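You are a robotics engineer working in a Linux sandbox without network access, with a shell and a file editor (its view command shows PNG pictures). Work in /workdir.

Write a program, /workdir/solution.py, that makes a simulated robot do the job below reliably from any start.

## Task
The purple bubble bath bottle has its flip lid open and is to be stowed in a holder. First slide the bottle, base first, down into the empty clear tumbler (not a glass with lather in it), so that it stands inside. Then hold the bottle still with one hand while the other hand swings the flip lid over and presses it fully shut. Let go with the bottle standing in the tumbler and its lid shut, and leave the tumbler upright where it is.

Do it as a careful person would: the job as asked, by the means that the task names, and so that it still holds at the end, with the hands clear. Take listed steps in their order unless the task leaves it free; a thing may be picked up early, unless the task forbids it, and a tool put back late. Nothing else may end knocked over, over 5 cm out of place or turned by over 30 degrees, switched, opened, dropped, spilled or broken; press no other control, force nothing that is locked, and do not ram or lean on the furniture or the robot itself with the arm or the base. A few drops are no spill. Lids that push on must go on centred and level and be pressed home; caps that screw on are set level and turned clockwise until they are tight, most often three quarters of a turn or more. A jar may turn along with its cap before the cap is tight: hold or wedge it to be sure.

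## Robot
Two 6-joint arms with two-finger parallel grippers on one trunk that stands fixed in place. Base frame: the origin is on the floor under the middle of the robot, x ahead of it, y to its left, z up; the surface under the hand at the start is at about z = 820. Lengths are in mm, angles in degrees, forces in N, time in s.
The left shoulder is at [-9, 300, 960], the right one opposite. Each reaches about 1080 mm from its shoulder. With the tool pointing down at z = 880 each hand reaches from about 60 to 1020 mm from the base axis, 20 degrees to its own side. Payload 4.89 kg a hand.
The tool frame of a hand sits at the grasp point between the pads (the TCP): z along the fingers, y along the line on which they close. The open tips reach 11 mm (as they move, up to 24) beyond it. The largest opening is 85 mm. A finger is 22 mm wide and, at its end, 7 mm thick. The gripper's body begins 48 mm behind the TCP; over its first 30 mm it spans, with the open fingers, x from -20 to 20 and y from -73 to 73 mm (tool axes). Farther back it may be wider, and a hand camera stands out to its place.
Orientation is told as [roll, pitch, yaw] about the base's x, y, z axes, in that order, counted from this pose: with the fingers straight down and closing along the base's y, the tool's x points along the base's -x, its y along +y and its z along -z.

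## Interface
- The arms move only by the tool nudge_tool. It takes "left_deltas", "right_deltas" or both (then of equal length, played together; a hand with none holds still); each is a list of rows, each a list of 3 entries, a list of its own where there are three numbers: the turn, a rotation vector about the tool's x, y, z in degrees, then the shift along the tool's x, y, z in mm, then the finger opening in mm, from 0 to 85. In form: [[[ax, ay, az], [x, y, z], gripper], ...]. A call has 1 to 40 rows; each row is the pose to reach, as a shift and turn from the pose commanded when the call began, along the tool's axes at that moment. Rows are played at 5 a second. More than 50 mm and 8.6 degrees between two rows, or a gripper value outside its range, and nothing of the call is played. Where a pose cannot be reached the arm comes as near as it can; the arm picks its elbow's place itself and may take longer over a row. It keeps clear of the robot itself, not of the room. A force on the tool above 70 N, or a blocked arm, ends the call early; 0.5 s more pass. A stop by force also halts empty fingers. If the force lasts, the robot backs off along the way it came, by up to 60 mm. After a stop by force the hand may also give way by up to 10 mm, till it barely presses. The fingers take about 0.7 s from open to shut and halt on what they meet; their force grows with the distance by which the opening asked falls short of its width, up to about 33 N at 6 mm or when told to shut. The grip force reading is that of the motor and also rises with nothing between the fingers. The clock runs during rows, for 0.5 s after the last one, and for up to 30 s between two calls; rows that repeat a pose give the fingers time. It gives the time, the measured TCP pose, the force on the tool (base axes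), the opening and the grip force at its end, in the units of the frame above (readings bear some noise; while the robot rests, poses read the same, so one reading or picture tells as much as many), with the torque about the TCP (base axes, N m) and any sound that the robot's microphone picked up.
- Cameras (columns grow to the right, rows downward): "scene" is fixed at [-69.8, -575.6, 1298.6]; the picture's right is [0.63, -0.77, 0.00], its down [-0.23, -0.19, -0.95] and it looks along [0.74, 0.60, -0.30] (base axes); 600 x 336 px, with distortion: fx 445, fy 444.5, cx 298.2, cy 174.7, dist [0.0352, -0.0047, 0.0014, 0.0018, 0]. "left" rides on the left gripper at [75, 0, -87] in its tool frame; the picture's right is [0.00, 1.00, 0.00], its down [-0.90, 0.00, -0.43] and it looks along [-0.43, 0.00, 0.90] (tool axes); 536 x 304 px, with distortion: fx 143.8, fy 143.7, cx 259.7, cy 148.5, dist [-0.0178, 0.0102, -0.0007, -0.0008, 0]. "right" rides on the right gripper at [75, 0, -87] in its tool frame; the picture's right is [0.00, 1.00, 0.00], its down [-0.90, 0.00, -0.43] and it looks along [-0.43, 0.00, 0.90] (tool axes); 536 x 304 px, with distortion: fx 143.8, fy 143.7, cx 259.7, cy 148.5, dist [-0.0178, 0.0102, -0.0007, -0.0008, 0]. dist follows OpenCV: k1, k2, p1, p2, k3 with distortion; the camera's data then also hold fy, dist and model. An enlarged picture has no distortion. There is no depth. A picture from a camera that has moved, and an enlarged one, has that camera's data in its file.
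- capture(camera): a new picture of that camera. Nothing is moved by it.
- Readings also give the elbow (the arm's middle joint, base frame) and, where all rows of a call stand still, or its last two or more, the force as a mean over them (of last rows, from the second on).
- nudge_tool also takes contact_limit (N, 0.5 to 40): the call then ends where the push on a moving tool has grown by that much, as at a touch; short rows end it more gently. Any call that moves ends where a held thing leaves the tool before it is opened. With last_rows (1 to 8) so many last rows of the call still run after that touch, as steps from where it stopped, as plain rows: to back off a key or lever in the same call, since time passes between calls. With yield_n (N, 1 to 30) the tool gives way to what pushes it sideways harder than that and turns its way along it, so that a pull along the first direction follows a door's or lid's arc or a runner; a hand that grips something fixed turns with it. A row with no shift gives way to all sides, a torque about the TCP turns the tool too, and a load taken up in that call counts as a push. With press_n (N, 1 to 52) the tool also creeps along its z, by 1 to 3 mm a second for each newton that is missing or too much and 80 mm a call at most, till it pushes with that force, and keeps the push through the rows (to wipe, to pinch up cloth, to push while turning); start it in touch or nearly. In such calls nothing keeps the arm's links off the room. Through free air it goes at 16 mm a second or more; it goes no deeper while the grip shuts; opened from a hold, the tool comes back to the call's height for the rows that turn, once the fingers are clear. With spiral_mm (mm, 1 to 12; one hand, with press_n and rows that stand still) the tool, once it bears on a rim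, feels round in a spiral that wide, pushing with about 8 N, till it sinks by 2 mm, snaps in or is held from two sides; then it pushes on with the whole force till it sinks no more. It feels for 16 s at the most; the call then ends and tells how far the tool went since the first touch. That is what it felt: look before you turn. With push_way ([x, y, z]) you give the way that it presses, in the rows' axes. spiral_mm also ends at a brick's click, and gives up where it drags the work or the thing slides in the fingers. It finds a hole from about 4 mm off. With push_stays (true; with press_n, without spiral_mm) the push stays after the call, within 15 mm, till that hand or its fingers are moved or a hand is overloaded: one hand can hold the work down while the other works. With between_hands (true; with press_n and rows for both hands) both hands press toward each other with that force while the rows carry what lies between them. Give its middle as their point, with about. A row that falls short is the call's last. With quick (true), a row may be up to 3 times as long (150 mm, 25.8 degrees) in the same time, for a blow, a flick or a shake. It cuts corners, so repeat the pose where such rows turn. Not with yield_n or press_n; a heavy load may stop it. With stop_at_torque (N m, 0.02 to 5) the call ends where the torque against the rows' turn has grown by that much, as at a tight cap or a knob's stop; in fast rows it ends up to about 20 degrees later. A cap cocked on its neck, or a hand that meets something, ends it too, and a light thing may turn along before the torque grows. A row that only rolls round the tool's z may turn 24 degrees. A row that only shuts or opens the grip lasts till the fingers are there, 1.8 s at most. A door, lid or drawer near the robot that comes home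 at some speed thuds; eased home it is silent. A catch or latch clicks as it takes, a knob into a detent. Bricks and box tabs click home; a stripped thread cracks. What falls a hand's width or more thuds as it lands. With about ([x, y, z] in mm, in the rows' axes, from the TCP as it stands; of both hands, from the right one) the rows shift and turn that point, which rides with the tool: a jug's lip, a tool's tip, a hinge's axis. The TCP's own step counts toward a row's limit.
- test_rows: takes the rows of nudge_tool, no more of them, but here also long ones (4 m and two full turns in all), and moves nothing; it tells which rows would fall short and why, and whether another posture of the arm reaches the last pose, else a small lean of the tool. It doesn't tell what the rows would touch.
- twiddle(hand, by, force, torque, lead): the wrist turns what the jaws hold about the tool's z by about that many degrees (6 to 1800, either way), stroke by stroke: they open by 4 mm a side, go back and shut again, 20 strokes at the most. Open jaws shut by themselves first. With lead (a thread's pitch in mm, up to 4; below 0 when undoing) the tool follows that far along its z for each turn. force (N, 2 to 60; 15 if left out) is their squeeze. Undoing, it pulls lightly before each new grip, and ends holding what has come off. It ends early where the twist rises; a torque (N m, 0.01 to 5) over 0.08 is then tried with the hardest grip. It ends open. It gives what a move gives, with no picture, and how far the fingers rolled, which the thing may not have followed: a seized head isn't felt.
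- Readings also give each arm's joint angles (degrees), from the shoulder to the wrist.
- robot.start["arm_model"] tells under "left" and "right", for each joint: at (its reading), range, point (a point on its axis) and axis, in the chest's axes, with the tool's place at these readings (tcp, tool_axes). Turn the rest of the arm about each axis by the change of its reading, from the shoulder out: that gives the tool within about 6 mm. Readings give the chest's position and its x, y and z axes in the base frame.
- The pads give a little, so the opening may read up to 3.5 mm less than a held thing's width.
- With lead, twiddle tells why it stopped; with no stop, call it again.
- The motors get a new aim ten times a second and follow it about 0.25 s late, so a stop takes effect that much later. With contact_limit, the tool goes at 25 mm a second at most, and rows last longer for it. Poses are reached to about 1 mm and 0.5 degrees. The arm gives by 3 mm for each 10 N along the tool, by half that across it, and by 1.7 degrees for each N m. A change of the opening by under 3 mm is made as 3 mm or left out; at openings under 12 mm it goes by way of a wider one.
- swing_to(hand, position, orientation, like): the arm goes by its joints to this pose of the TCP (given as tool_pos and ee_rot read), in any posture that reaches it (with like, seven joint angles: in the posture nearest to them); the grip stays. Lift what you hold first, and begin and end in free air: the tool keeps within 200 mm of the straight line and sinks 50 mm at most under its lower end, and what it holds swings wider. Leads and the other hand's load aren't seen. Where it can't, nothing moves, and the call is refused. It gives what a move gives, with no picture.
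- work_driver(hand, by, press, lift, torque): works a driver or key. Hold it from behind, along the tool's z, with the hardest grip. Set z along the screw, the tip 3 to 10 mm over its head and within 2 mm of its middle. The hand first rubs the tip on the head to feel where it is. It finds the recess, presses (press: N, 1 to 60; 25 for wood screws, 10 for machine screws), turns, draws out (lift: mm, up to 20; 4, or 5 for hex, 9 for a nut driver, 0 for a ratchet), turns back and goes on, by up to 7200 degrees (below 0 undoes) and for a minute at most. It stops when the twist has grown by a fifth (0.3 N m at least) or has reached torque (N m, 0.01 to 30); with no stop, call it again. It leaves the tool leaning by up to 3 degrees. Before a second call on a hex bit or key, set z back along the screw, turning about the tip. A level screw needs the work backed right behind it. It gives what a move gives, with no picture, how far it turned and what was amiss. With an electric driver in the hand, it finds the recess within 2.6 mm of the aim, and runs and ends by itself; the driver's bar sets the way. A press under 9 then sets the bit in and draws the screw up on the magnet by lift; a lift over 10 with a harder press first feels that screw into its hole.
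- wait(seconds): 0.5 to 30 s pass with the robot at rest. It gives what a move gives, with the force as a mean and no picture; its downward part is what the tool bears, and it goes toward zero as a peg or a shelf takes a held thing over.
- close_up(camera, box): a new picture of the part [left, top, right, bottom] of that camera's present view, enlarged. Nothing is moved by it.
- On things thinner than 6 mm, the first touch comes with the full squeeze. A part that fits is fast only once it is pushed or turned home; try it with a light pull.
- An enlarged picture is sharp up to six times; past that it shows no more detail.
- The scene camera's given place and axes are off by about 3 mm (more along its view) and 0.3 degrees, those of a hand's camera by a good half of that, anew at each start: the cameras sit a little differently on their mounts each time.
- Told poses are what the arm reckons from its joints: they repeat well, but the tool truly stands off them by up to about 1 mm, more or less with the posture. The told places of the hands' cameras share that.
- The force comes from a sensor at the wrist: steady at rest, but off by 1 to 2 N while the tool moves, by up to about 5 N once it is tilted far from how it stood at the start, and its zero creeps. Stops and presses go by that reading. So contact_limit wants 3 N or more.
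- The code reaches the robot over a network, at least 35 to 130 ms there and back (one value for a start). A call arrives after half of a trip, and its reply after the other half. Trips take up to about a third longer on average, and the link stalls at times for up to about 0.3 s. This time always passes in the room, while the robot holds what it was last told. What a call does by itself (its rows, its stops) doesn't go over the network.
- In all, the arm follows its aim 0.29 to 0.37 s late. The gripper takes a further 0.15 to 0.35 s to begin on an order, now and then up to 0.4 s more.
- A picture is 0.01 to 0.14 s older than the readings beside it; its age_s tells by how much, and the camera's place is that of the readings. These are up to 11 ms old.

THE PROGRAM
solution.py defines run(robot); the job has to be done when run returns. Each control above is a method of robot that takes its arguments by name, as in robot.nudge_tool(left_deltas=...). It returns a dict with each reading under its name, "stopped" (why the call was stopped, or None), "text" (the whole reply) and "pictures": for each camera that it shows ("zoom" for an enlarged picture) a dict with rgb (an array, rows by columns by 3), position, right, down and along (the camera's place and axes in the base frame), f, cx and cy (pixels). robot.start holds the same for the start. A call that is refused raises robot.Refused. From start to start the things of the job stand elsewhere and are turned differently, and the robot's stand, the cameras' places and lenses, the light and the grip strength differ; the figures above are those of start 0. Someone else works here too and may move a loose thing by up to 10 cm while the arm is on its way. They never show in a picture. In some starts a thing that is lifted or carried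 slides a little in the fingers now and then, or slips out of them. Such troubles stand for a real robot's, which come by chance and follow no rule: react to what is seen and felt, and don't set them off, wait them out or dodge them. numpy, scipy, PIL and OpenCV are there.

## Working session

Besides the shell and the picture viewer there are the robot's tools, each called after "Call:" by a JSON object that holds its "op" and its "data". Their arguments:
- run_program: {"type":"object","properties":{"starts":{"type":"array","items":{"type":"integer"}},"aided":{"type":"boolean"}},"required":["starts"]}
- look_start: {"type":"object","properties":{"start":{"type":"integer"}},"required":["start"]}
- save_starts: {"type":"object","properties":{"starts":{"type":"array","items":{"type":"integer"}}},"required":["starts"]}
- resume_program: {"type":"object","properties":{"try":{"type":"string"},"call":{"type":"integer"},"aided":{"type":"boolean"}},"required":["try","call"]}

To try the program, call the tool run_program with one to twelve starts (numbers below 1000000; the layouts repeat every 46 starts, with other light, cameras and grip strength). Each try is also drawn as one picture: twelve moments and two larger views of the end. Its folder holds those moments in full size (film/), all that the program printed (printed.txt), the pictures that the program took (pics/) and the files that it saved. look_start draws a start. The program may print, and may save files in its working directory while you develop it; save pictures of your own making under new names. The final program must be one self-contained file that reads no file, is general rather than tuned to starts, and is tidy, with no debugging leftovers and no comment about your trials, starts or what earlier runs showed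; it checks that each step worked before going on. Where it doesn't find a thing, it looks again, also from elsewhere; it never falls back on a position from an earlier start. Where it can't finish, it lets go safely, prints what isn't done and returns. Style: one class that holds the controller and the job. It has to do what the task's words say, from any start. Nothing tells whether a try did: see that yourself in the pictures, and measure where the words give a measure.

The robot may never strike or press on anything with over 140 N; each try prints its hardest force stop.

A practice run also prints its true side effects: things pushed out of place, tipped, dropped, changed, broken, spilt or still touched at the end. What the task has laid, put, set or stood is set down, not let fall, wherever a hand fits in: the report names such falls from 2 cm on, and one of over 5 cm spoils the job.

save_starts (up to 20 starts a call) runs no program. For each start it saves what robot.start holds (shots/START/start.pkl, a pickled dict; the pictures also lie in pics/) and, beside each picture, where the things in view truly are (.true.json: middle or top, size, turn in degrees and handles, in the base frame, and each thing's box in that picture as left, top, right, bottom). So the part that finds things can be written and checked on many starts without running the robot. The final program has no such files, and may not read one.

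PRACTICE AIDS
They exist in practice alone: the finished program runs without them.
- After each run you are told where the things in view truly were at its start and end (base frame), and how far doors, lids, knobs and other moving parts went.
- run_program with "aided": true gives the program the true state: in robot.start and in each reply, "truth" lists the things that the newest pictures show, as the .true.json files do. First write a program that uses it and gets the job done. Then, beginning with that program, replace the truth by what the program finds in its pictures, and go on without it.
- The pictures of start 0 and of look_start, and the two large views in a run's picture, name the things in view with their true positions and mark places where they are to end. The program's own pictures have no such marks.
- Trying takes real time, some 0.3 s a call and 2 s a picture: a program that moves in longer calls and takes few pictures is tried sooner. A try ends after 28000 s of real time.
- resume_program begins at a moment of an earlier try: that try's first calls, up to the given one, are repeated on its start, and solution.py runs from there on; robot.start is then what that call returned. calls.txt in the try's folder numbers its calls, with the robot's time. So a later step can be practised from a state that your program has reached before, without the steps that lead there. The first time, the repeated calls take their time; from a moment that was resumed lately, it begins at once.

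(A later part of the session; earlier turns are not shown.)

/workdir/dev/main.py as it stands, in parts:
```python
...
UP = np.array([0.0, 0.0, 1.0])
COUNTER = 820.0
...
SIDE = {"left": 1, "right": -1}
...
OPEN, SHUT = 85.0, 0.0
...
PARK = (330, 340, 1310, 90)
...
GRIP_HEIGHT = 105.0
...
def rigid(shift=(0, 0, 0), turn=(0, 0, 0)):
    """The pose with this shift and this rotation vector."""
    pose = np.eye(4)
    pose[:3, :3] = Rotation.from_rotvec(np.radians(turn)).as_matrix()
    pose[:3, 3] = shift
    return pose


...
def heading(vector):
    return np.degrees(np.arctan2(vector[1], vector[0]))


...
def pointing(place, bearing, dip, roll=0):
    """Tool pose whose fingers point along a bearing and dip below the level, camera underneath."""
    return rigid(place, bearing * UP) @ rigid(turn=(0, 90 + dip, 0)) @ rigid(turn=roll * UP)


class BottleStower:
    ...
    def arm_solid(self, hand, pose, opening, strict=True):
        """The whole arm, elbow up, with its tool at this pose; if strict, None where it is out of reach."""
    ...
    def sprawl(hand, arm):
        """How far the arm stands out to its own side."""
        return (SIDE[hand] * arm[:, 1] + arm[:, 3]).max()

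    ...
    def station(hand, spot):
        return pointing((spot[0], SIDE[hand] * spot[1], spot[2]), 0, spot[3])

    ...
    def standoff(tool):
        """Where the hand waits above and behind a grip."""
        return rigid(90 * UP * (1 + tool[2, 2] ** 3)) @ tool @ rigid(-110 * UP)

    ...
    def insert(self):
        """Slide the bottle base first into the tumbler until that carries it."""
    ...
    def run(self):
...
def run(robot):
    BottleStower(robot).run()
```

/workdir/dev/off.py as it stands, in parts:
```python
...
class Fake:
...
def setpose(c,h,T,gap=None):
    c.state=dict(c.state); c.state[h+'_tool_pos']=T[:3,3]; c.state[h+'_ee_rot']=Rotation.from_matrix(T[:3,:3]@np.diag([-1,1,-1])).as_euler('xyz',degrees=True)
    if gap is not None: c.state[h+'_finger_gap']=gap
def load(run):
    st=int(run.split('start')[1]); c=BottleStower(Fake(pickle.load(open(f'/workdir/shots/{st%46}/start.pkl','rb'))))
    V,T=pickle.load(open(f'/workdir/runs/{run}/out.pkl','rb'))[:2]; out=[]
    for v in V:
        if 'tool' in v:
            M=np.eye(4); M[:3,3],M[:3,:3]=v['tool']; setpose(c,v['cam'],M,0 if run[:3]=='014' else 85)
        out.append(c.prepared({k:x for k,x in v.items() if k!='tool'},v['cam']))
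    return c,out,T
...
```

```bash
cd /workdir && for s in 16 24 28; do echo == $s; cat runs/017_start$s/printed.txt; cut -c1-230 runs/017_start$s/log.txt | head -60; done
```

```text
== 16
Setback: the left arm was stopped: stopped in row 12 (left hand): the held thing left the tool; the commanded pose is now the measured one.
Setback: there is no room to take hold of the bottle.
Done: the bottle stands in the tumbler with its lid shut.
#39 t48 r115 find_tumbler m /0.74 /0.73 /0.42 /0.24 /0.17 Terr [-0.1, -3.7] lid 110/110
#39 t48 r118 find_bottle m 0.21 0.43 0.46 0.46 0.18 0.33 0.38 0.38 0.45 B [472.0, 632.0, 819.5] yaw 97 tilt 0.3 err [0.8, -0.6, -0.8] -0 ttilt 0 Terr [-0.1, -3.7] lid 110/110
#45 t80 r215 check_bottle m 0.66 0.43 B [470.9, 629.6, 819.5] yaw 97 tilt 0.4 err [-0.3, -2.8, -0.8] -0 ttilt 0 Terr [-0.1, -3.7] lid 110/110
#45 t80 r215 measure_lid -> 110.0 26 15 13 16 20 17 17 19 21 28 38 59 36 30 22 16
#45 t80 r219 plan_grip left bearing 0 dip 35 cost 3.9
#55 t111 r290 check_bottle m 0.63 B [472.1, 627.8, 819.6] yaw 97 tilt 0.4 err [0.6, -4.7, -0.7] 0 ttilt 0 Terr [-0.1, -3.7] lid 110/110
#59 t114 r298 check_bottle m 0.60 B [471.9, 626.9, 819.7] yaw 97 tilt 0.5 err [0.5, -5.6, -0.6] 0 ttilt 0 Terr [-0.1, -3.7] lid 110/110
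#63 t116 r306 check_bottle m 0.58 B [471.7, 626.5, 819.8] yaw 97 tilt 0.5 err [0.2, -6.1, -0.5] 0 ttilt 0 Terr [-0.1, -3.7] lid 110/110
#68 t122 r323 check_held m 0.62 0.61 0.23 0.61 B [470.6, 627.6, 929.5] yaw 98 tilt 2.4 err [-0.1, -5.1, 0.1] -0 ttilt 3 Terr [-0.1, -3.7] lid 110/110 grip [1.0, -0.4, 107.7] gap 40.9
     #71 left [] [533.7, 521.6, 1081.8] F [-1.4, 0.5, 0.1] gap 0.0 stopped in row 12 (left hand): the held thing left the tool; the commanded pose is now the measured one ['heard: click']
#71 t135 r364 attempt B [534.0, 524.6, 974.1] yaw 64 tilt 2.0 err [-15.9, -82.4, 219.7] 115 ttilt 89 Terr [-0.1, -3.7] lid 110/-0 grip [1.0, -0.4, 107.7] gap 0.0
#72 t139 r422 clear_hands Terr [-0.1, -3.7] lid 110/-0
#106 t176 r955 find_tumbler m /0.69 /0.70 /0.15 /0.10 /0.09 Terr [0.6, -4.7] lid 110/-0
#106 t176 r969 find_bottle m 0.11 0.11 0.11 0.10 0.14 0.46 0.13 0.26 0.46 B [483.4, 550.3, 837.3] yaw -52 tilt 89.4 err [2.1, 0.9, -3.8] 0 ttilt 89 Terr [0.6, -4.7] lid 110/-0
#112 t218 r1546 check_bottle m 0.58 0.45 B [480.3, 547.2, 842.1] yaw -51 tilt 89.7 err [0.1, -2.2, 0.6] -1 ttilt 90 Terr [0.6, -4.7] lid 110/-0
#112 t218 r1546 measure_lid -> 0.0 41 29 25 23 19 17 18 17 16 18 14 21 12 34 23 18
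#112 t218 r1546 plan_grip
#112 t218 r1546 attempt B [480.3, 547.2, 842.1] yaw -51 tilt 89.7 err [0.1, -2.2, 0.6] -1 ttilt 90 Terr [0.6, -4.7] lid 0/-0
#115 t232 r1597 clear_hands B [480.3, 547.2, 842.1] yaw -51 tilt 89.7 err [0.1, -2.2, 1.6] -1 ttilt 90 Terr [0.6, -4.7] lid 0/-0
#149 t269 r1704 find_tumbler m /0.69 /0.70 /0.16 /0.09 /0.09 B [480.3, 547.2, 842.1] yaw -51 tilt 89.7 err [0.1, -2.2, 1.6] -1 ttilt 90 Terr [0.1, -4.1] lid 0/-0
#149 t269 r1718 find_bottle m 0.12 0.11 0.10 0.08 0.13 0.48 0.11 0.30 0.48 B [483.5, 549.3, 838.6] yaw -50 tilt 90.1 err [2.8, 0.5, -2.6] -0 ttilt 90 Terr [0.1, -4.1] lid 0/-0
#155 t311 r1824 check_bottle m 0.57 0.43 B [480.3, 547.1, 842.2] yaw -50 tilt 90.0 err [-0.0, -2.1, 1.2] -0 ttilt 90 Terr [0.1, -4.1] lid 0/-0
#155 t311 r1825 measure_lid -> 0.0 45 32 27 25 23 16 20 20 21 16 16 21 15 23 18 14
#155 t311 r1825 plan_grip left bearing 90 dip 22 cost 12.4
#164 t336 r1882 check_bottle m 0.55 B [481.0, 547.2, 842.1] yaw -50 tilt 90.2 err [0.0, -1.3, 0.9] 0 ttilt 90 Terr [0.1, -4.1] lid 0/-0
#168 t338 r1889 check_bottle m 0.56 B [480.8, 547.3, 842.1] yaw -50 tilt 90.1 err [-0.0, -1.3, 1.0] 0 ttilt 90 Terr [0.1, -4.1] lid 0/-0
#172 t340 r1919 check_bottle m 0.57 B [480.6, 547.4, 843.2] yaw -50 tilt 89.8 err [-0.3, -1.2, 1.5] 0 ttilt 90 Terr [0.1, -4.1] lid 0/-0
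#177 t346 r1994 check_held m 0.64 0.65 0.28 0.67 B [484.5, 548.5, 922.7] yaw -51 tilt 75.2 err [-0.8, -2.7, 2.1] -1 ttilt 75 Terr [0.1, -4.1] lid 0/-0 grip [-1.0, -6.3, 109.1] gap 65.9
#185 t368 r2058 check_held m 0.61 0.25 0.17 0.62/0.78 B [492.8, 193.1, 970.5] yaw -93 tilt 0.6 err [-2.3, -1.0, 1.2] 2 ttilt 0 Terr [0.1, -4.1] lid 0/-0 grip [-0.9, -10.4, 105.1] gap 65.9
#189 t371 r2068 check_held m 0.59 0.59 0.20 0.60/0.80 B [487.7, 196.9, 924.9] yaw -96 tilt 0.5 err [-2.1, -0.9, 0.6] -1 ttilt 0 Terr [-1.1, -1.7] lid 0/-0 grip [-0.9, -10.0, 105.8] gap 65.9
     #190 left ['contact_limit'] [476.5, 199.4, 970.4] F [-1.7, 0.8, -2.1] gap 65.9 stopped in row 14 (left hand): the force on the tool changed by as much as was asked; the commanded pose now lies on the row's line, as far along 
#193 t375 r2082 check_held m 0.51 0.50 0.17 0.50/0.72 B [485.0, 197.1, 864.3] yaw -96 tilt 0.9 err [-2.7, -0.7, -0.0] -1 ttilt 1 Terr [-2.2, -1.7] lid 0/-0 grip [-1.0, -10.2, 106.0] gap 65.9
     #194 left ['press_n', 'push_way', 'about'] [476.4, 199.2, 966.4] F [-1.2, 1.3, 15.7] gap 65.9 None []
     #195 left ['press_n', 'push_way', 'about'] [476.8, 199.3, 964.9] F [-1.4, 1.6, 16.7] gap 65.9 None []
     #196 left ['press_n', 'push_way', 'about'] [476.1, 199.7, 963.7] F [-1.3, 1.2, 15.9] gap 65.9 None []
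     #197 left ['press_n', 'push_way', 'about'] [476.7, 199.3, 962.8] F [-1.3, 0.5, 15.8] gap 65.5 None []
#197 t393 r2133 seat B [486.4, 196.4, 856.8] yaw -97 tilt 0.4 err [-2.3, -1.0, -0.5] -1 ttilt 1 Terr [-2.7, -1.6] lid 0/-0 grip [-1.0, -10.2, 106.0] gap 65.5
#200 t393 r2137 check_held m 0.50 0.44 0.21 0.52 B [484.6, 197.1, 857.6] yaw -97 tilt 1.1 err [-2.7, -0.9, 0.3] -1 ttilt 1 Terr [-2.7, -1.6] lid 0/-0 grip [-1.0, -10.1, 105.0] gap 65.5
#200 t393 r2137 measure_lid -> 0.0 45 27 17 24 18 20 17 19 19 12 16 12 12 16 20 19
#204 t398 r2154 check_held m 0.46 0.48 0.25 0.47 B [485.2, 197.5, 857.7] yaw -94 tilt 1.1 err [-2.2, -0.9, 1.4] 2 ttilt 1 Terr [-1.7, -1.6] lid 0/-0 grip [-1.0, -10.6, 104.4] gap 65.5
     #206 right ['contact_limit'] [486.9, 197.4, 1064.1] F [0.6, -0.3, 0.0] gap 0.0 stopped in row 8 (right hand): the force on the tool changed by as much as was asked; the commanded pose now lies on the row's line, as far along 
     #207 right ['press_n', 'push_way'] [487.0, 197.2, 1063.7] F [-0.9, -1.6, 15.1] gap 0.0 None []
#209 t412 r2195 swing_lid B [485.2, 197.5, 857.7] yaw -94 tilt 1.1 err [-2.2, -0.9, 1.4] 2 ttilt 1 Terr [-1.7, -1.6] lid 0/-0 grip [-1.0, -10.6, 104.4] gap 65.5
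#212 t412 r2199 check_held m 0.52 0.50 0.22 0.50 B [484.5, 197.2, 857.1] yaw -96 tilt 1.1 err [-2.8, -1.2, 0.8] -0 ttilt 1 Terr [-1.7, -1.6] lid 0/-0 grip [-0.7, -10.0, 105.0] gap 65.5
#212 t412 r2199 measure_lid -> 0.0 39 23 18 20 15 19 20 23 19 18 16 15 18 21 20 20
#214 t418 r2210 let_go B [484.5, 197.2, 857.1] yaw -96 tilt 1.1 err [-2.8, -1.2, 0.8] -0 ttilt 1 Terr [-1.7, -1.6] lid 0/-0
#217 t418 r2213 check_bottle m 0.50 B [484.7, 196.4, 857.2] yaw -97 tilt 1.1 err [-2.6, -2.0, 0.9] -1 ttilt 1 Terr [-1.7, -1.6] lid 0/-0
#217 t418 r2214 measure_lid -> 0.0 52 24 20 18 16 15 16 18 12 14 9 9 13 15 16 21
#219 t425 r2230 clear_hands B [484.7, 196.4, 857.2] yaw -97 tilt 1.1 err [-2.6, -2.0, 0.9] -1 ttilt 1 Terr [-1.7, -1.6] lid 0/-0
#219 t425 r2230 attempt B [484.7, 196.4, 857.2] yaw -97 tilt 1.1 err [-2.6, -2.0, 0.9] -1 ttilt 1 Terr [-1.7, -1.6] lid 0/-0
== 24
Setback: this grip leaves no room to swing the lid.
Setback: there is no room to take hold of the bottle.
Setback: there is no room to take hold of the bottle.
Setback: there is no room to take hold of the bottle.
Setback: there is no room to take hold of the bottle.
Setback: there is no room to take hold of the bottle.
Not done.
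#39 t42 r101 find_tumbler m /0.50 /0.53 /0.19 /0.23 /0.29 Terr [-2.4, -3.3] lid 110/110
#39 t42 r103 find_bottle m 0.35 0.14 0.26 0.49 0.49 0.23 0.22 0.35 0.50 B [838.4, 33.8, 820.0] yaw 169 tilt 0.7 err [1.3, -1.3, -0.3] 3 ttilt 0 Terr [-2.4, -3.3] lid 110/110
#44 t70 r178 check_bottle m 0.65 0.44 B [836.8, 33.3, 820.2] yaw 168 tilt 0.7 err [-0.2, -1.6, -0.1] 2 ttilt 0 Terr [-2.4, -3.3] lid 110/110
#44 t70 r178 measure_lid -> 110.0 28 22 27 19 16 18 20 24 27 24 29 54 35 27 21 14
#44 t70 r181 plan_grip left bearing 180 dip 22 cost 3.4
#51 t88 r219 check_bottle m 0.65 B [837.4, 33.5, 820.3] yaw 167 tilt 0.6 err [0.4, -1.3, -0.0] 1 ttilt 0 Terr [-2.4, -3.3] lid 110/110
#55 t91 r227 check_bottle m 0.64 B [838.5, 33.6, 820.4] yaw 167 tilt 0.6 err [1.6, -1.3, 0.1] 1 ttilt 0 Terr [-2.4, -3.3] lid 110/110
#59 t93 r234 check_bottle m 0.61 B [837.0, 33.4, 820.6] yaw 168 tilt 0.6 err [0.2, -1.4, 0.3] 2 ttilt 0 Terr [-2.4, -3.3] lid 110/110
#64 t99 r251 check_held m 0.24 0.28 0.67 0.65 B [843.2, 27.6, 872.2] yaw 169 tilt 1.2 err [2.2, -0.6, 0.9] 1 ttilt 2 Terr [-2.4, -3.3] lid 110/110 grip [10.2, -1.7, 164.3] gap 38.4
#70 t113 r291 check_held m 0.59 0.57 0.16 0.57/0.48 B [847.8, 196.3, 967.7] yaw 155 tilt 0.4 err [0.2, -3.3, 1.4] -1 ttilt 1 Terr [-2.4, -3.3] lid 110/111 grip [10.9, -3.1, 163.7] gap 38.4
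#74 t116 r301 check_held m 0.58 0.57 0.19 0.57/0.55 B [855.1, 199.6, 924.9] yaw 155 tilt 0.5 err [1.4, -3.0, 0.6] -1 ttilt 1 Terr [-0.1, -2.8] lid 110/111 grip [10.7, -2.2, 164.4] gap 38.4
     #75 left ['contact_limit'] [844.9, 207.2, 1027.9] F [1.0, -1.5, -3.6] gap 38.4 stopped in row 15 (left hand): the force on the tool changed by as much as was asked; the commanded pose now lies on the row's line, as far along 
#78 t120 r314 check_held m 0.54 0.54 0.15 0.54/0.63 B [854.0, 199.4, 862.8] yaw 155 tilt 0.4 err [0.7, -3.2, -0.5] -1 ttilt 1 Terr [1.9, -2.7] lid 110/111 grip [10.7, -2.7, 165.2] gap 38.4
     #79 left ['press_n', 'push_way', 'about'] [844.1, 207.0, 1024.0] F [0.7, -1.1, 17.3] gap 38.4 None []
     #80 left ['press_n', 'push_way', 'about'] [843.3, 207.3, 1021.8] F [1.1, -2.5, 16.5] gap 38.4 None []
     #81 left ['press_n', 'push_way', 'about'] [843.7, 206.3, 1020.7] F [1.3, -1.8, 16.5] gap 38.4 None []
     #82 left ['press_n', 'push_way', 'about'] [843.5, 206.2, 1019.9] F [1.1, -1.3, 17.6] gap 38.4 None []
#82 t137 r357 seat B [855.6, 199.0, 855.0] yaw 155 tilt 1.2 err [1.7, -3.9, -0.4] -1 ttilt 0 Terr [1.1, -4.0] lid 110/111 grip [10.7, -2.7, 165.2] gap 38.4
#85 t137 r360 check_held m 0.53 0.50 0.18 0.54 B [853.7, 201.4, 855.9] yaw 156 tilt 0.6 err [1.0, -2.1, 0.6] -0 ttilt 0 Terr [1.1, -4.0] lid 110/111 grip [10.6, -1.6, 164.0] gap 38.4
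#85 t137 r360 measure_lid -> 110.0 27 19 18 21 18 19 15 13 18 22 34 55 39 37 28 24
#85 t137 r360 swing_lid B [853.7, 201.4, 855.9] yaw 156 tilt 0.6 err [1.0, -2.1, 0.6] -0 ttilt 0 Terr [1.1, -4.0] lid 110/111 grip [10.6, -1.6, 164.0] gap 38.4
#85 t137 r360 attempt B [853.7, 201.4, 855.9] yaw 156 tilt 0.6 err [1.0, -2.1, 0.6] -0 ttilt 0 Terr [1.1, -4.0] lid 110/111 grip [10.6, -1.6, 164.0] gap 38.4
#88 t149 r381 let_go B [853.7, 201.4, 855.9] yaw 156 tilt 0.6 err [1.0, -2.1, 1.6] -0 ttilt 0 Terr [1.1, -4.0] lid 110/111
#89 t154 r388 clear_hands B [853.7, 201.4, 855.9] yaw 156 tilt 0.6 err [1.0, -2.1, 1.6] -0 ttilt 0 Terr [1.1, -4.0] lid 110/111
#124 t193 r475 find_tumbler m /0.38 /0.39 /0.16 /0.17 /0.15 B [853.7, 201.4, 855.9] yaw 156 tilt 0.6 err [1.0, -2.1, 1.6] -0 ttilt 0 Terr [-1.3, -3.2] lid 110/111
#124 t193 r476 find_bottle m 0.38 0.29 0.26 0.46 0.46 0.39 0.23 0.37 0.47 B [862.9, 199.3, 847.2] yaw 155 tilt 1.0 err [10.2, -5.0, -7.1] -1 ttilt 0 Terr [-1.3, -3.2] lid 110/111
#130 t218 r533 check_bottle m 0.60 0.43 B [854.3, 201.3, 854.6] yaw 157 tilt 0.7 err [1.8, -2.6, 0.3] 1 ttilt 0 Terr [-1.3, -3.2] lid 110/111
#130 t218 r533 measure_lid -> 110.0 28 21 27 23 19 21 22 22 23 31 31 64 36 32 26 21
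#130 t218 r533 plan_grip
#130 t218 r533 attempt B [854.3, 201.3, 854.6] yaw 157 tilt 0.7 err [1.8, -2.6, 0.3] 1 ttilt 0 Terr [-1.3, -3.2] lid 110/111
#133 t229 r552 clear_hands B [854.3, 201.3, 854.6] yaw 157 tilt 0.7 err [1.8, -2.6, 0.3] 1 ttilt 0 Terr [-1.3, -3.2] lid 110/111
#167 t265 r632 find_tumbler m /0.39 /0.38 /0.16 /0.12 /0.13 B [854.3, 201.3, 854.6] yaw 157 tilt 0.7 err [1.8, -2.6, 0.3] 1 ttilt 0 Terr [-1.0, -3.2] lid 110/111
#167 t265 r636 find_bottle m 0.37 0.30 0.27 0.46 0.46 0.39 0.23 0.36 0.47 B [862.8, 198.8, 847.6] yaw 155 tilt 0.8 err [9.9, -5.0, -6.7] -1 ttilt 0 Terr [-1.0, -3.2] lid 110/111
#173 t297 r703 check_bottle m 0.60 0.43 B [854.3, 201.4, 854.7] yaw 156 tilt 0.7 err [1.7, -2.5, 0.4] 0 ttilt 0 Terr [-1.0, -3.2] lid 110/111
#173 t297 r703 measure_lid -> 110.0 28 22 26 22 19 21 23 22 21 31 31 64 36 31 25 19
#173 t297 r703 plan_grip
#173 t297 r703 attempt B [854.3, 201.4, 854.7] yaw 156 tilt 0.7 err [1.7, -2.5, 0.4] 0 ttilt 0 Terr [-1.0, -3.2] lid 110/111
#176 t308 r726 clear_hands B [854.3, 201.4, 854.7] yaw 156 tilt 0.7 err [1.7, -2.5, 0.4] 0 ttilt 0 Terr [-1.0, -3.2] lid 110/111
#210 t344 r816 find_tumbler m /0.36 /0.36 /0.12 /0.20 B [854.3, 201.4, 854.7] yaw 156 tilt 0.7 err [1.7, -2.5, 0.4] 0 ttilt 0 Terr [-1.8, -2.8] lid 110/111
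#210 t344 r818 find_bottle m 0.38 0.29 0.27 0.45 0.45 0.38 0.23 0.37 0.45 B [863.2, 199.0, 846.4] yaw 155 tilt 0.9 err [10.3, -5.1, -7.9] -1 ttilt 0 Terr [-1.8, -2.8] lid 110/111
#216 t374 r881 check_bottle m 0.60 0.43 B [854.5, 201.3, 854.6] yaw 157 tilt 0.7 err [1.9, -2.5, 0.2] 1 ttilt 0 Terr [-1.8, -2.8] lid 110/111
#216 t374 r881 measure_lid -> 110.0 29 21 26 22 19 22 22 22 22 30 30 63 36 32 26 20
#216 t374 r881 plan_grip
#216 t374 r881 attempt B [854.5, 201.3, 854.6] yaw 157 tilt 0.7 err [1.9, -2.5, 0.2] 1 ttilt 0 Terr [-1.8, -2.8] lid 110/111
#219 t385 r902 clear_hands B [854.5, 201.3, 854.6] yaw 157 tilt 0.7 err [1.9, -2.5, 0.2] 1 ttilt 0 Terr [-1.8, -2.8] lid 110/111
#253 t421 r981 find_tumbler m /0.34 /0.35 /0.16 /0.17 B [854.5, 201.3, 854.6] yaw 157 tilt 0.7 err [1.9, -2.5, 0.2] 1 ttilt 0 Terr [-1.6, -3.5] lid 110/111
#253 t421 r985 find_bottle m 0.37 0.27 0.29 0.45 0.45 0.39 0.23 0.36 0.45 B [862.5, 199.1, 846.6] yaw 155 tilt 0.9 err [9.7, -4.9, -7.7] -1 ttilt 0 Terr [-1.6, -3.5] lid 110/111
#259 t451 r1036 check_bottle m 0.61 0.44 B [854.4, 201.1, 854.8] yaw 156 tilt 0.6 err [1.6, -2.4, 0.5] 0 ttilt 0 Terr [-1.6, -3.5] lid 110/111
#259 t451 r1036 measure_lid -> 110.0 27 19 26 16 16 18 18 19 19 25 28 62 32 28 21 18
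#259 t451 r1036 plan_grip
#259 t451 r1036 attempt B [854.4, 201.1, 854.8] yaw 156 tilt 0.6 err [1.6, -2.4, 0.5] 0 ttilt 0 Terr [-1.6, -3.5] lid 110/111
#261 t461 r1050 clear_hands B [854.4, 201.1, 854.8] yaw 156 tilt 0.6 err [1.6, -2.4, 0.5] 0 ttilt 0 Terr [-1.6, -3.5] lid 110/111
#295 t497 r1142 find_tumbler m /0.39 /0.39 /0.20 /0.23 B [854.4, 201.1, 854.8] yaw 156 tilt 0.6 err [1.6, -2.4, 0.5] 0 ttilt 0 Terr [-0.7, -3.4] lid 110/111
#295 t497 r1145 find_bottle m 0.38 0.33 0.25 0.49 0.48 0.43 0.24 0.37 0.48 B [862.0, 199.6, 848.3] yaw 155 tilt 1.0 err [9.4, -4.8, -6.0] -1 ttilt 0 Terr [-0.7, -3.4] lid 110/111
#301 t524 r1206 check_bottle m 0.59 0.43 B [854.3, 201.2, 854.9] yaw 156 tilt 0.6 err [1.7, -2.5, 0.6] 0 ttilt 0 Terr [-0.7, -3.4] lid 110/111
#301 t524 r1206 measure_lid -> 110.0 28 20 25 23 19 21 22 22 22 30 29 63 34 31 24 19
#301 t524 r1206 plan_grip
#301 t524 r1206 attempt B [854.3, 201.2, 854.9] yaw 156 tilt 0.6 err [1.7, -2.5, 0.6] 0 ttilt 0 Terr [-0.7, -3.4] lid 110/111
== 28
Setback: there is no room to take hold of the bottle.
Setback: there is no room to take hold of the bottle.
Setback: there is no room to take hold of the bottle.
Setback: there is no room to take hold of the bottle.
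Setback: there is no room to take hold of the bottle.
Setback: there is no room to take hold of the bottle.
Not done.
#39 t42 r106 find_tumbler m /0.71 /0.71 /0.20 /0.22 /0.21 /0.23 Terr [-3.3, -2.2] lid 110/110
#39 t42 r147 find_bottle m 0.09 0.08 0.07 0.06 0.07 0.06 0.10 0.08 0.12 B [982.7, 180.6, 819.0] yaw -9 tilt 0.7 err [2.6, -2.2, -1.3] -176 ttilt 0 Terr [-3.3, -2.2] lid 110/110
#44 t83 r249 check_bottle m 0.48 0.59 B [981.5, 183.6, 818.8] yaw 167 tilt 0.5 err [1.9, 0.9, -1.5] -0 ttilt 0 Terr [-3.3, -2.2] lid 110/110
#44 t83 r249 measure_lid -> 110.0 17 14 10 10 9 10 10 11 15 22 31 57 29 18 13 8
#44 t83 r249 plan_grip
#44 t83 r249 attempt B [981.5, 183.6, 818.8] yaw 167 tilt 0.5 err [1.9, 0.9, -1.5] -0 ttilt 0 Terr [-3.3, -2.2] lid 110/110
#46 t94 r276 clear_hands B [981.5, 183.6, 818.8] yaw 167 tilt 0.5 err [1.9, 0.9, -1.5] -0 ttilt 0 Terr [-3.3, -2.2] lid 110/110
#80 t130 r372 find_tumbler m /0.69 /0.67 /0.13 /0.11 /0.06 B [981.5, 183.6, 818.8] yaw 167 tilt 0.5 err [1.9, 0.9, -1.5] -0 ttilt 0 Terr [-2.8, -2.4] lid 110/110
#80 t130 r388 find_bottle m 0.11 0.09 0.09 0.08 0.06 0.06 0.10 0.08 0.11 B [983.6, 180.7, 818.7] yaw -9 tilt 0.7 err [3.6, -1.9, -1.6] -176 ttilt 0 Terr [-2.8, -2.4] lid 110/110
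#85 t169 r464 check_bottle m 0.49 0.60 B [981.6, 183.5, 818.6] yaw 166 tilt 0.4 err [2.1, 0.8, -1.7] -1 ttilt 0 Terr [-2.8, -2.4] lid 110/110
#85 t169 r464 measure_lid -> 110.0 18 14 11 10 10 9 10 11 15 22 30 57 30 19 14 8
#85 t169 r464 plan_grip
#85 t169 r464 attempt B [981.6, 183.5, 818.6] yaw 166 tilt 0.4 err [2.1, 0.8, -1.7] -1 ttilt 0 Terr [-2.8, -2.4] lid 110/110
#87 t180 r491 clear_hands B [981.6, 183.5, 818.6] yaw 166 tilt 0.4 err [2.1, 0.8, -1.7] -1 ttilt 0 Terr [-2.8, -2.4] lid 110/110
#121 t216 r578 find_tumbler m /0.70 /0.69 /0.11 /0.07 /0.08 B [981.6, 183.5, 818.6] yaw 166 tilt 0.4 err [2.1, 0.8, -1.7] -1 ttilt 0 Terr [-2.7, -2.0] lid 110/110
#121 t216 r595 find_bottle m 0.10 0.11 0.08 0.10 0.06 0.06 0.08 0.07 0.12 B [982.7, 180.9, 818.9] yaw -9 tilt 0.7 err [2.7, -1.9, -1.4] -176 ttilt 0 Terr [-2.7, -2.0] lid 110/110
#126 t256 r674 check_bottle m 0.49 0.59 B [981.5, 183.6, 818.8] yaw 166 tilt 0.4 err [1.9, 1.0, -1.5] -1 ttilt 0 Terr [-2.7, -2.0] lid 110/110
#126 t256 r674 measure_lid -> 110.0 19 14 11 11 11 10 10 12 15 21 30 58 32 18 14 7
#126 t256 r674 plan_grip
#126 t256 r674 attempt B [981.5, 183.6, 818.8] yaw 166 tilt 0.4 err [1.9, 1.0, -1.5] -1 ttilt 0 Terr [-2.7, -2.0] lid 110/110
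#128 t267 r696 clear_hands B [981.5, 183.6, 818.8] yaw 166 tilt 0.4 err [1.9, 1.0, -1.5] -1 ttilt 0 Terr [-2.7, -2.0] lid 110/110
#162 t303 r794 find_tumbler m /0.68 /0.68 /0.13 /0.13 B [981.5, 183.6, 818.8] yaw 166 tilt 0.4 err [1.9, 1.0, -1.5] -1 ttilt 0 Terr [-3.3, -2.5] lid 110/110
#162 t303 r813 find_bottle m 0.07 0.11 0.06 0.12 0.05 0.07 0.06 0.09 0.12 B [982.8, 180.9, 819.1] yaw -9 tilt 0.7 err [2.8, -1.9, -1.2] -176 ttilt 0 Terr [-3.3, -2.5] lid 110/110
#168 t345 r897 check_bottle m 0.47 0.61 B [981.6, 183.4, 818.9] yaw 166 tilt 0.5 err [1.9, 0.7, -1.4] -1 ttilt 0 Terr [-3.3, -2.5] lid 110/110
#168 t345 r897 measure_lid -> 110.0 19 13 9 12 12 9 9 10 15 19 28 55 28 18 14 11
#168 t345 r897 plan_grip
#168 t345 r897 attempt B [981.6, 183.4, 818.9] yaw 166 tilt 0.5 err [1.9, 0.7, -1.4] -1 ttilt 0 Terr [-3.3, -2.5] lid 110/110
#171 t358 r921 clear_hands B [981.6, 183.4, 818.9] yaw 166 tilt 0.5 err [1.9, 0.7, -1.4] -1 ttilt 0 Terr [-3.3, -2.5] lid 110/110
#205 t393 r1001 find_tumbler m /0.68 /0.68 /0.16 /0.13 B [981.6, 183.4, 818.9] yaw 166 tilt 0.5 err [1.9, 0.7, -1.4] -1 ttilt 0 Terr [-2.9, -2.4] lid 110/110
#205 t393 r1021 find_bottle m 0.06 0.10 0.06 0.10 0.07 0.09 0.08 0.07 0.10 B [983.2, 180.5, 818.8] yaw -9 tilt 0.7 err [3.2, -2.2, -1.5] -176 ttilt 0 Terr [-2.9, -2.4] lid 110/110
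#210 t434 r1105 check_bottle m 0.47 0.57 B [981.6, 183.8, 818.7] yaw 167 tilt 0.4 err [2.0, 1.1, -1.6] -0 ttilt 0 Terr [-2.9, -2.4] lid 110/110
#210 t434 r1106 measure_lid -> 110.0 18 14 10 11 10 9 10 11 15 22 31 58 30 19 13 7
#210 t434 r1106 plan_grip
#210 t434 r1106 attempt B [981.6, 183.8, 818.7] yaw 167 tilt 0.4 err [2.0, 1.1, -1.6] -0 ttilt 0 Terr [-2.9, -2.4] lid 110/110
#212 t445 r1130 clear_hands B [981.6, 183.8, 818.7] yaw 167 tilt 0.4 err [2.0, 1.1, -1.6] -0 ttilt 0 Terr [-2.9, -2.4] lid 110/110
#246 t481 r1225 find_tumbler m /0.70 /0.71 /0.10 /0.15 B [981.6, 183.8, 818.7] yaw 167 tilt 0.4 err [2.0, 1.1, -1.6] -0 ttilt 0 Terr [-2.6, -2.1] lid 110/110
#246 t481 r1243 find_bottle m 0.10 0.10 0.08 0.09 0.08 0.08 0.07 0.06 0.12 B [984.9, 182.5, 818.5] yaw 167 tilt 0.7 err [5.1, 0.2, -1.8] -0 ttilt 0 Terr [-2.6, -2.1] lid 110/110
#252 t523 r1333 check_bottle m 0.57 0.45 B [981.6, 183.7, 818.4] yaw 166 tilt 0.5 err [2.1, 1.3, -1.9] -1 ttilt 0 Terr [-2.6, -2.1] lid 110/110
#252 t523 r1333 measure_lid -> 110.0 17 12 9 12 14 13 10 11 20 24 29 53 29 19 12 8
#252 t523 r1333 plan_grip
#252 t523 r1333 attempt B [981.6, 183.7, 818.4] yaw 166 tilt 0.5 err [2.1, 1.3, -1.9] -1 ttilt 0 Terr [-2.6, -2.1] lid 110/110
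```

```bash
cd /workdir && cat dev/summ.py; python dev/summ.py | head -60; python - <<'E'
import json,glob
f=sorted(glob.glob('shots/28/pics/*.true.json'))
print(f)
for t in json.load(open(f[-1])): print(t)
E
```

```text
import pickle,json,glob,os,sys,numpy as np
ids=sorted(int(x) for x in os.listdir('shots'))
names=set()
for i in ids:
    s=pickle.load(open(f'shots/{i}/start.pkl','rb'))
    th={}
    for c in('scene','left','right'):
        for t in json.load(open(f'shots/{i}/pics/000_{c}.true.json'))['things']:
            th.setdefault(t['name'],dict(t,cams=[]))['cams'].append(c[0])
    names|=set(th)
    b=th['bubble bath bottle'];t=th['spare tumbler'];l=th['bubble bath bottle flip lid']
    g=lambda n:[int(x) for x in th[n]['centre'][:2]] if n in th else None
    print(i,'B',g('bubble bath bottle'),int(b['yaw']),''.join(b['cams']),'T',g('spare tumbler'),''.join(t['cams']),'d',int(np.hypot(*(np.array(b['centre'])-t['centre'])[:2])),l['now'],'deo',g('lid'),'wb',g('white lid'), {tuple(b['size']),tuple(t['size'])}=={(68.,42.,175.),(80.,78.,92.)})
print(names)
0 B [581, -44] -57 slr T [508, -206] slr d 177 110.0 deo None wb [870, -170] True
1 B [825, 131] -149 slr T [559, -97] slr d 350 110.0 deo [819, 241] wb None True
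2 B [759, -57] 3 slr T [508, -223] slr d 300 110.0 deo [742, 64] wb [870, -170] True
3 B [794, 241] -134 slr T [513, -125] slr d 461 110.0 deo None wb None True
4 B [689, -155] 141 slr T [390, -420] slr d 399 110.0 deo None wb None True
5 B [372, 472] -45 slr T [354, 284] slr d 188 110.0 deo [395, 750] wb [685, 495] True
6 B [840, 58] 127 slr T [510, -112] slr d 371 110.0 deo None wb [834, -205] True
7 B [572, -279] 37 slr T [522, -158] slr d 130 110.0 deo None wb None True
8 B [573, 330] -177 slr T [430, 405] slr d 161 110.0 deo [430, 661] wb [685, 495] True
9 B [644, -35] 163 slr T [537, -283] slr d 270 110.0 deo [705, 26] wb [834, -205] True
10 B [903, 61] -54 slr T [843, -52] slr d 127 110.0 deo [780, 160] wb None True
11 B [687, -68] -124 slr T [405, -274] slr d 349 110.0 deo None wb [870, -170] True
12 B [415, 169] 49 slr T [366, 21] slr d 155 110.0 deo [430, 585] wb [685, 445] True
13 B [873, 67] 61 slr T [608, -222] slr d 392 110.0 deo None wb [870, -170] True
14 B [735, -98] -109 slr T [409, -253] slr d 360 110.0 deo [821, 142] wb None True
15 B [899, 93] 158 slr T [588, 11] slr d 321 110.0 deo None wb [870, -170] True
16 B [471, 633] 97 slr T [488, 199] slr d 434 110.0 deo [430, 731] wb None True
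17 B [817, -78] -66 slr T [679, 0] slr d 158 110.0 deo None wb [870, -240] True
18 B [563, 324] -8 slr T [552, 428] slr d 104 110.0 deo [430, 661] wb [685, 495] True
19 B [653, -85] -99 slr T [767, 0] slr d 142 110.0 deo [812, 248] wb [870, -170] True
20 B [829, -16] -70 slr T [483, -242] slr d 413 110.0 deo [771, 93] wb [870, -170] True
21 B [926, 52] 94 slr T [762, -15] slr d 177 110.0 deo None wb None True
22 B [678, -158] -5 slr T [753, 12] slr d 185 110.0 deo [844, 166] wb None True
23 B [844, 231] 63 slr T [740, -113] slr d 359 110.0 deo None wb None True
24 B [836, 35] 166 slr T [853, 202] slr d 167 110.0 deo None wb None True
25 B [867, 28] -13 slr T [666, -38] slr d 211 110.0 deo None wb None True
26 B [726, 159] 27 slr T [530, -204] slr d 412 110.0 deo None wb [870, -170] True
27 B [526, 555] 75 slr T [481, 150] slr d 407 110.0 deo [430, 638] wb [685, 495] True
28 B [979, 183] 167 slr T [665, -93] slr d 418 110.0 deo None wb [834, -205] True
29 B [707, -48] -10 slr T [516, -55] slr d 191 110.0 deo [811, 250] wb None True
30 B [420, 445] 127 slr T [394, 237] slr d 209 110.0 deo [348, 750] wb [685, 495] True
31 B [910, 267] -142 slr T [689, 14] slr d 335 110.0 deo None wb None True
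32 B [502, -129] -111 slr T [412, -397] slr d 282 110.0 deo None wb None True
33 B [539, 613] 38 slr T [349, 377] slr d 302 110.0 deo [430, 628] wb [685, 495] True
{'bubble bath bottle', 'paper bag', 'wall cabinet mirror door', 'spare tumbler', 'lid', 'dish soap bottle', 'bubble bath bottle flip lid', 'white lid', 'water bottle', 'face cloth', 'dish soap pump', 'deodorant can'}
['shots/28/pics/000_left.true.json', 'shots/28/pics/000_right.true.json', 'shots/28/pics/000_scene.true.json']
time_s
things
```

```bash
cd /workdir && ls runs/017_start28 runs/017_start16 runs/017_start16/film; nproc; free -g
```

```text
runs/017_start16:
calls.txt
film
film.png
fits.pkl
log.txt
pics
printed.txt
scene.pkl
solution.py

runs/017_start16/film:
00_0s.png
01_15s.png
02_34s.png
03_72s.png
04_98s.png
05_130s.png
06_147s.png
07_177s.png
08_232s.png
09_303s.png
10_361s.png
11_425s.png

runs/017_start28:
calls.txt
film
film.png
fits.pkl
log.txt
pics
printed.txt
scene.pkl
solution.py
2
               total        used        free      shared  buff/cache   available
Mem:               3           0           3           0           0           3
Swap:              0           0           0
```

View /workdir/runs/017_start16/film.png

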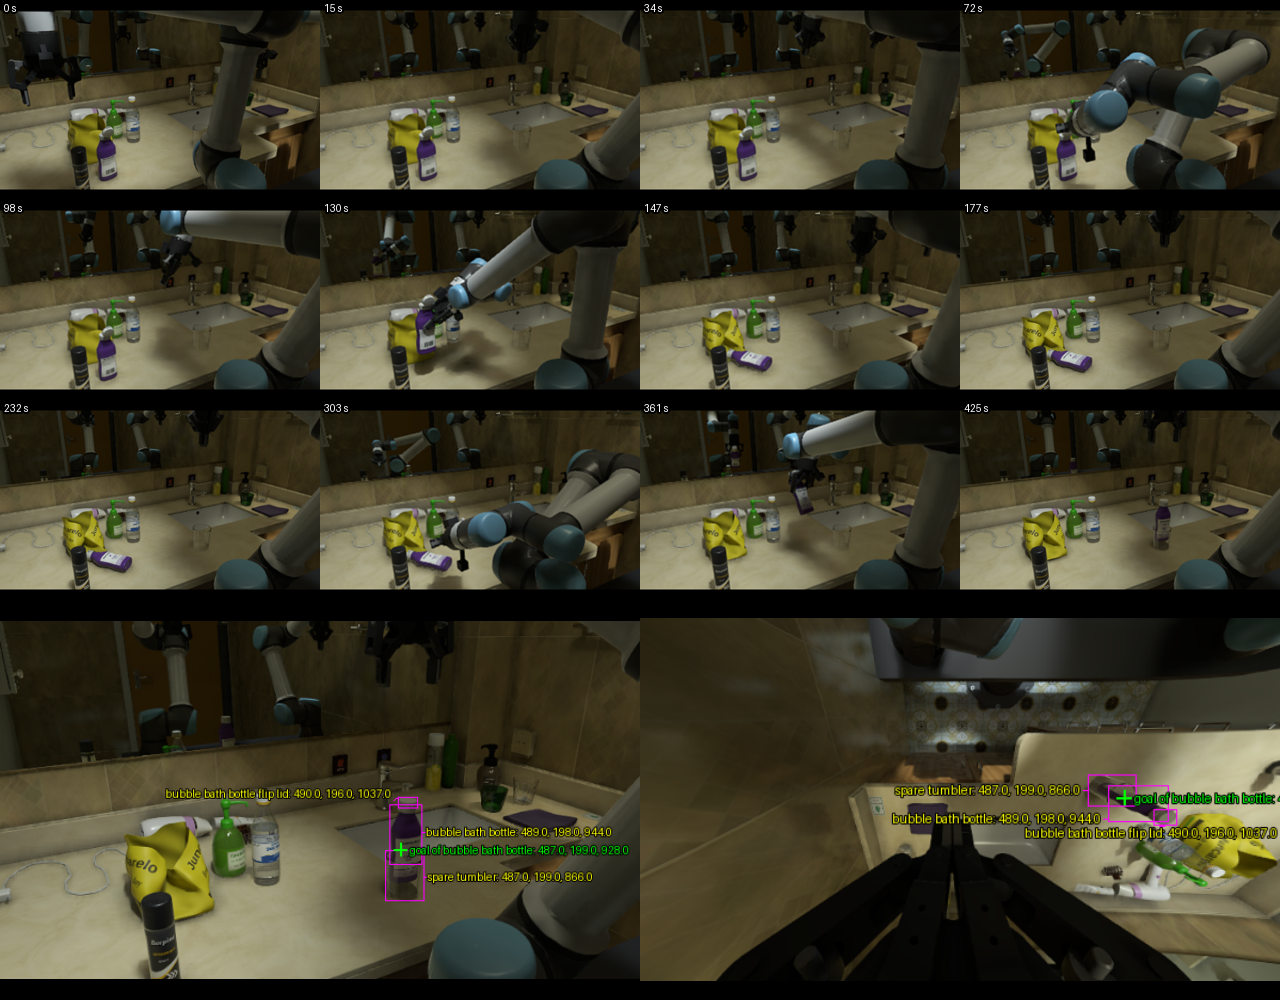

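```bash
cd /workdir && python - <<'E'
import json,glob
for t in json.load(open('shots/28/pics/000_scene.true.json'))['things']: print(t)
E
cat > dev/diag.py <<'E'
import sys; sys.path.insert(0,'/workdir/dev')
from off import *
def scene(run):
    st=int(run.split('start')[1]); c=BottleStower(Fake(pickle.load(open(f'/workdir/shots/{st%46}/start.pkl','rb'))))
    d=pickle.load(open(f'/workdir/runs/{run}/scene.pkl','rb')); c.clutter=cKDTree(d['clutter']); c.bottle=d['bottle']; c.rim=d['rim']
    for hand, side in SIDE.items():
        c.leeway[hand] = max(c.leeway[hand], side * c.rim[1] + 260, side * c.bottle[1, 3] + 260)
        setpose(c,hand,c.station(hand,PARK),0)
    return c,d
def why(c,hand,pose,opening=OPEN):
    a=c.arm_solid(hand,pose,opening)
    if a is None: return 'IK'
    d=c.clutter.query(a[:,:3]); k=(d[0]-a[:,3]).argmin()
    return f"cnt {(a[:,2]-a[:,3]).min()-COUNTER+15:.0f} lee {c.leeway[hand]-c.sprawl(hand,a)+10:.0f} clut {(d[0]-a[:,3]).min():.0f}@{c.clutter.data[d[1][k]].astype(int).tolist()}"
if __name__=='__main__':
    c,d=scene(sys.argv[1]); print(c.bottle.round(2),c.rim)
    for hand,bearing,dip in product(SIDE,(0,180,90,270),(10,22,35,46)):
        grip = pointing(GRIP_HEIGHT * UP, bearing, dip) @ rigid(-5 * UP); tool=c.bottle@grip
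        print(hand,bearing,dip,round(heading(tool[:3,2])),[why(c,hand,p) for p in (tool,tool@rigid(-90*UP),c.standoff(tool),rigid(110*UP)@tool)])
E
python dev/diag.py 017_start28
```

```text
{'name': 'bubble bath bottle', 'centre': [979.0, 183.0, 908.0], 'size': [68.0, 42.0, 175.0], 'yaw': 167.0, 'tilt': 0, 'foot_top_z': [820.0, 995.0], 'box': [398, 161, 432, 230]}
{'name': 'spare tumbler', 'centre': [665.0, -93.0, 866.0], 'size': [80.0, 78.0, 92.0], 'yaw': 126.0, 'tilt': 0, 'foot_top_z': [820.0, 912.0], 'box': [300, 266, 345, 334]}
{'name': 'bubble bath bottle flip lid', 'centre': [973.0, 154.0, 1014.0], 'handles': [[972.0, 150.0, 1035.0]], 'moves': 'turns', 'axis': [0.97, -0.23, 0.0], 'pivot': [975.0, 164.0, 997.0], 'now': 110.0, 'shut_open': [0.0, 150.0], 'box': [415, 154, 432, 169]}
{'name': 'white lid', 'centre': [834.0, -205.0, 1030.0], 'size': [32.0, 32.0, 13.0], 'yaw': -105.0, 'tilt': 0, 'foot_top_z': [1023.0, 1036.0], 'box': [442, 241, 466, 259]}
{'name': 'water bottle', 'centre': [834.0, -205.0, 926.0], 'size': [64.0, 64.0, 213.0], 'yaw': -105.0, 'tilt': 0, 'foot_top_z': [820.0, 1033.0], 'box': [416, 252, 470, 352]}
{'name': 'wall cabinet mirror door', 'centre': [727.0, 598.0, 1429.0], 'handles': [[820.0, 460.0, 1220.0]], 'moves': 'turns', 'axis': [0.0, 0.0, -1.0], 'pivot': [573.0, 741.0, 1430.0], 'now': 0.0, 'shut_open': [0.0, 105.0], 'box': [269, -1, 353, 80]}
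{'name': 'dish soap pump', 'centre': [934.0, -229.0, 991.0], 'handles': [[940.0, -226.0, 1006.0]], 'moves': 'slides', 'axis': [0.0, 0.0, -1.0], 'now': -0.0, 'shut_open': [0.0, 15.0], 'box': [501, 260, 533, 291]}
[[-9.7000e-01 -2.3000e-01 -1.0000e-02  9.8490e+02]
 [ 2.3000e-01 -9.7000e-01  1.0000e-02  1.8250e+02]
 [-1.0000e-02  1.0000e-02  1.0000e+00  8.1853e+02]
 [ 0.0000e+00  0.0000e+00  0.0000e+00  1.0000e+00]] [662.37481201 -95.09267094 911.39960671  38.28832111]
left 0 10 167 ['IK', 'IK', 'IK', 'IK']
left 0 22 167 ['IK', 'IK', 'IK', 'IK']
left 0 35 167 ['IK', 'IK', 'IK', 'IK']
left 0 46 167 ['IK', 'IK', 'IK', 'IK']
left 180 10 -13 ['cnt 8 lee 132 clut -7@[960, 248, 928]', 'cnt 23 lee 121 clut 31@[944, 264, 944]', 'cnt 93 lee 117 clut 69@[944, 264, 976]', 'cnt 93 lee 129 clut 3@[952, 136, 1024]']
left 180 22 -13 ['cnt 61 lee 131 clut -4@[960, 248, 928]', 'cnt 93 lee 121 clut 26@[944, 264, 960]', 'cnt 93 lee 117 clut 73@[944, 136, 1024]', 'cnt 93 lee 129 clut 6@[952, 136, 1024]']
left 180 35 -13 ['cnt 89 lee 132 clut -7@[944, 136, 952]', 'cnt 93 lee 122 clut 19@[944, 264, 976]', 'cnt 93 lee 118 clut 66@[944, 136, 1024]', 'cnt 93 lee 129 clut 8@[960, 128, 1024]']
left 180 46 -13 ['cnt 93 lee 133 clut -11@[944, 136, 960]', 'cnt 93 lee 124 clut 17@[944, 264, 976]', 'cnt 93 lee 121 clut 54@[944, 136, 1024]', 'cnt 93 lee 131 clut 8@[960, 128, 1024]']
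left 90 10 -103 ['IK', 'IK', 'IK', 'IK']
left 90 22 -103 ['IK', 'IK', 'IK', 'IK']
left 90 35 -103 ['IK', 'IK', 'IK', 'IK']
left 90 46 -102 ['IK', 'IK', 'IK', 'IK']
left 270 10 77 ['IK', 'IK', 'IK', 'IK']
left 270 22 77 ['IK', 'IK', 'IK', 'IK']
left 270 35 77 ['IK', 'IK', 'IK', 'IK']
left 270 46 76 ['IK', 'IK', 'IK', 'IK']
right 0 10 167 ['IK', 'IK', 'IK', 'IK']
right 0 22 167 ['IK', 'IK', 'IK', 'IK']
right 0 35 167 ['IK', 'IK', 'IK', 'IK']
right 0 46 167 ['IK', 'IK', 'IK', 'IK']
right 180 10 -13 ['IK', 'IK', 'IK', 'IK']
right 180 22 -13 ['IK', 'IK', 'IK', 'IK']
right 180 35 -13 ['IK', 'IK', 'IK', 'IK']
right 180 46 -13 ['IK', 'IK', 'IK', 'IK']
right 90 10 -103 ['IK', 'IK', 'IK', 'IK']
right 90 22 -103 ['IK', 'IK', 'IK', 'IK']
right 90 35 -103 ['IK', 'IK', 'IK', 'IK']
right 90 46 -102 ['IK', 'IK', 'IK', 'IK']
right 270 10 77 ['IK', 'IK', 'IK', 'IK']
right 270 22 77 ['IK', 'IK', 'IK', 'IK']
right 270 35 77 ['IK', 'IK', 'IK', 'IK']
right 270 46 76 ['IK', 'IK', 'IK', 'IK']
```

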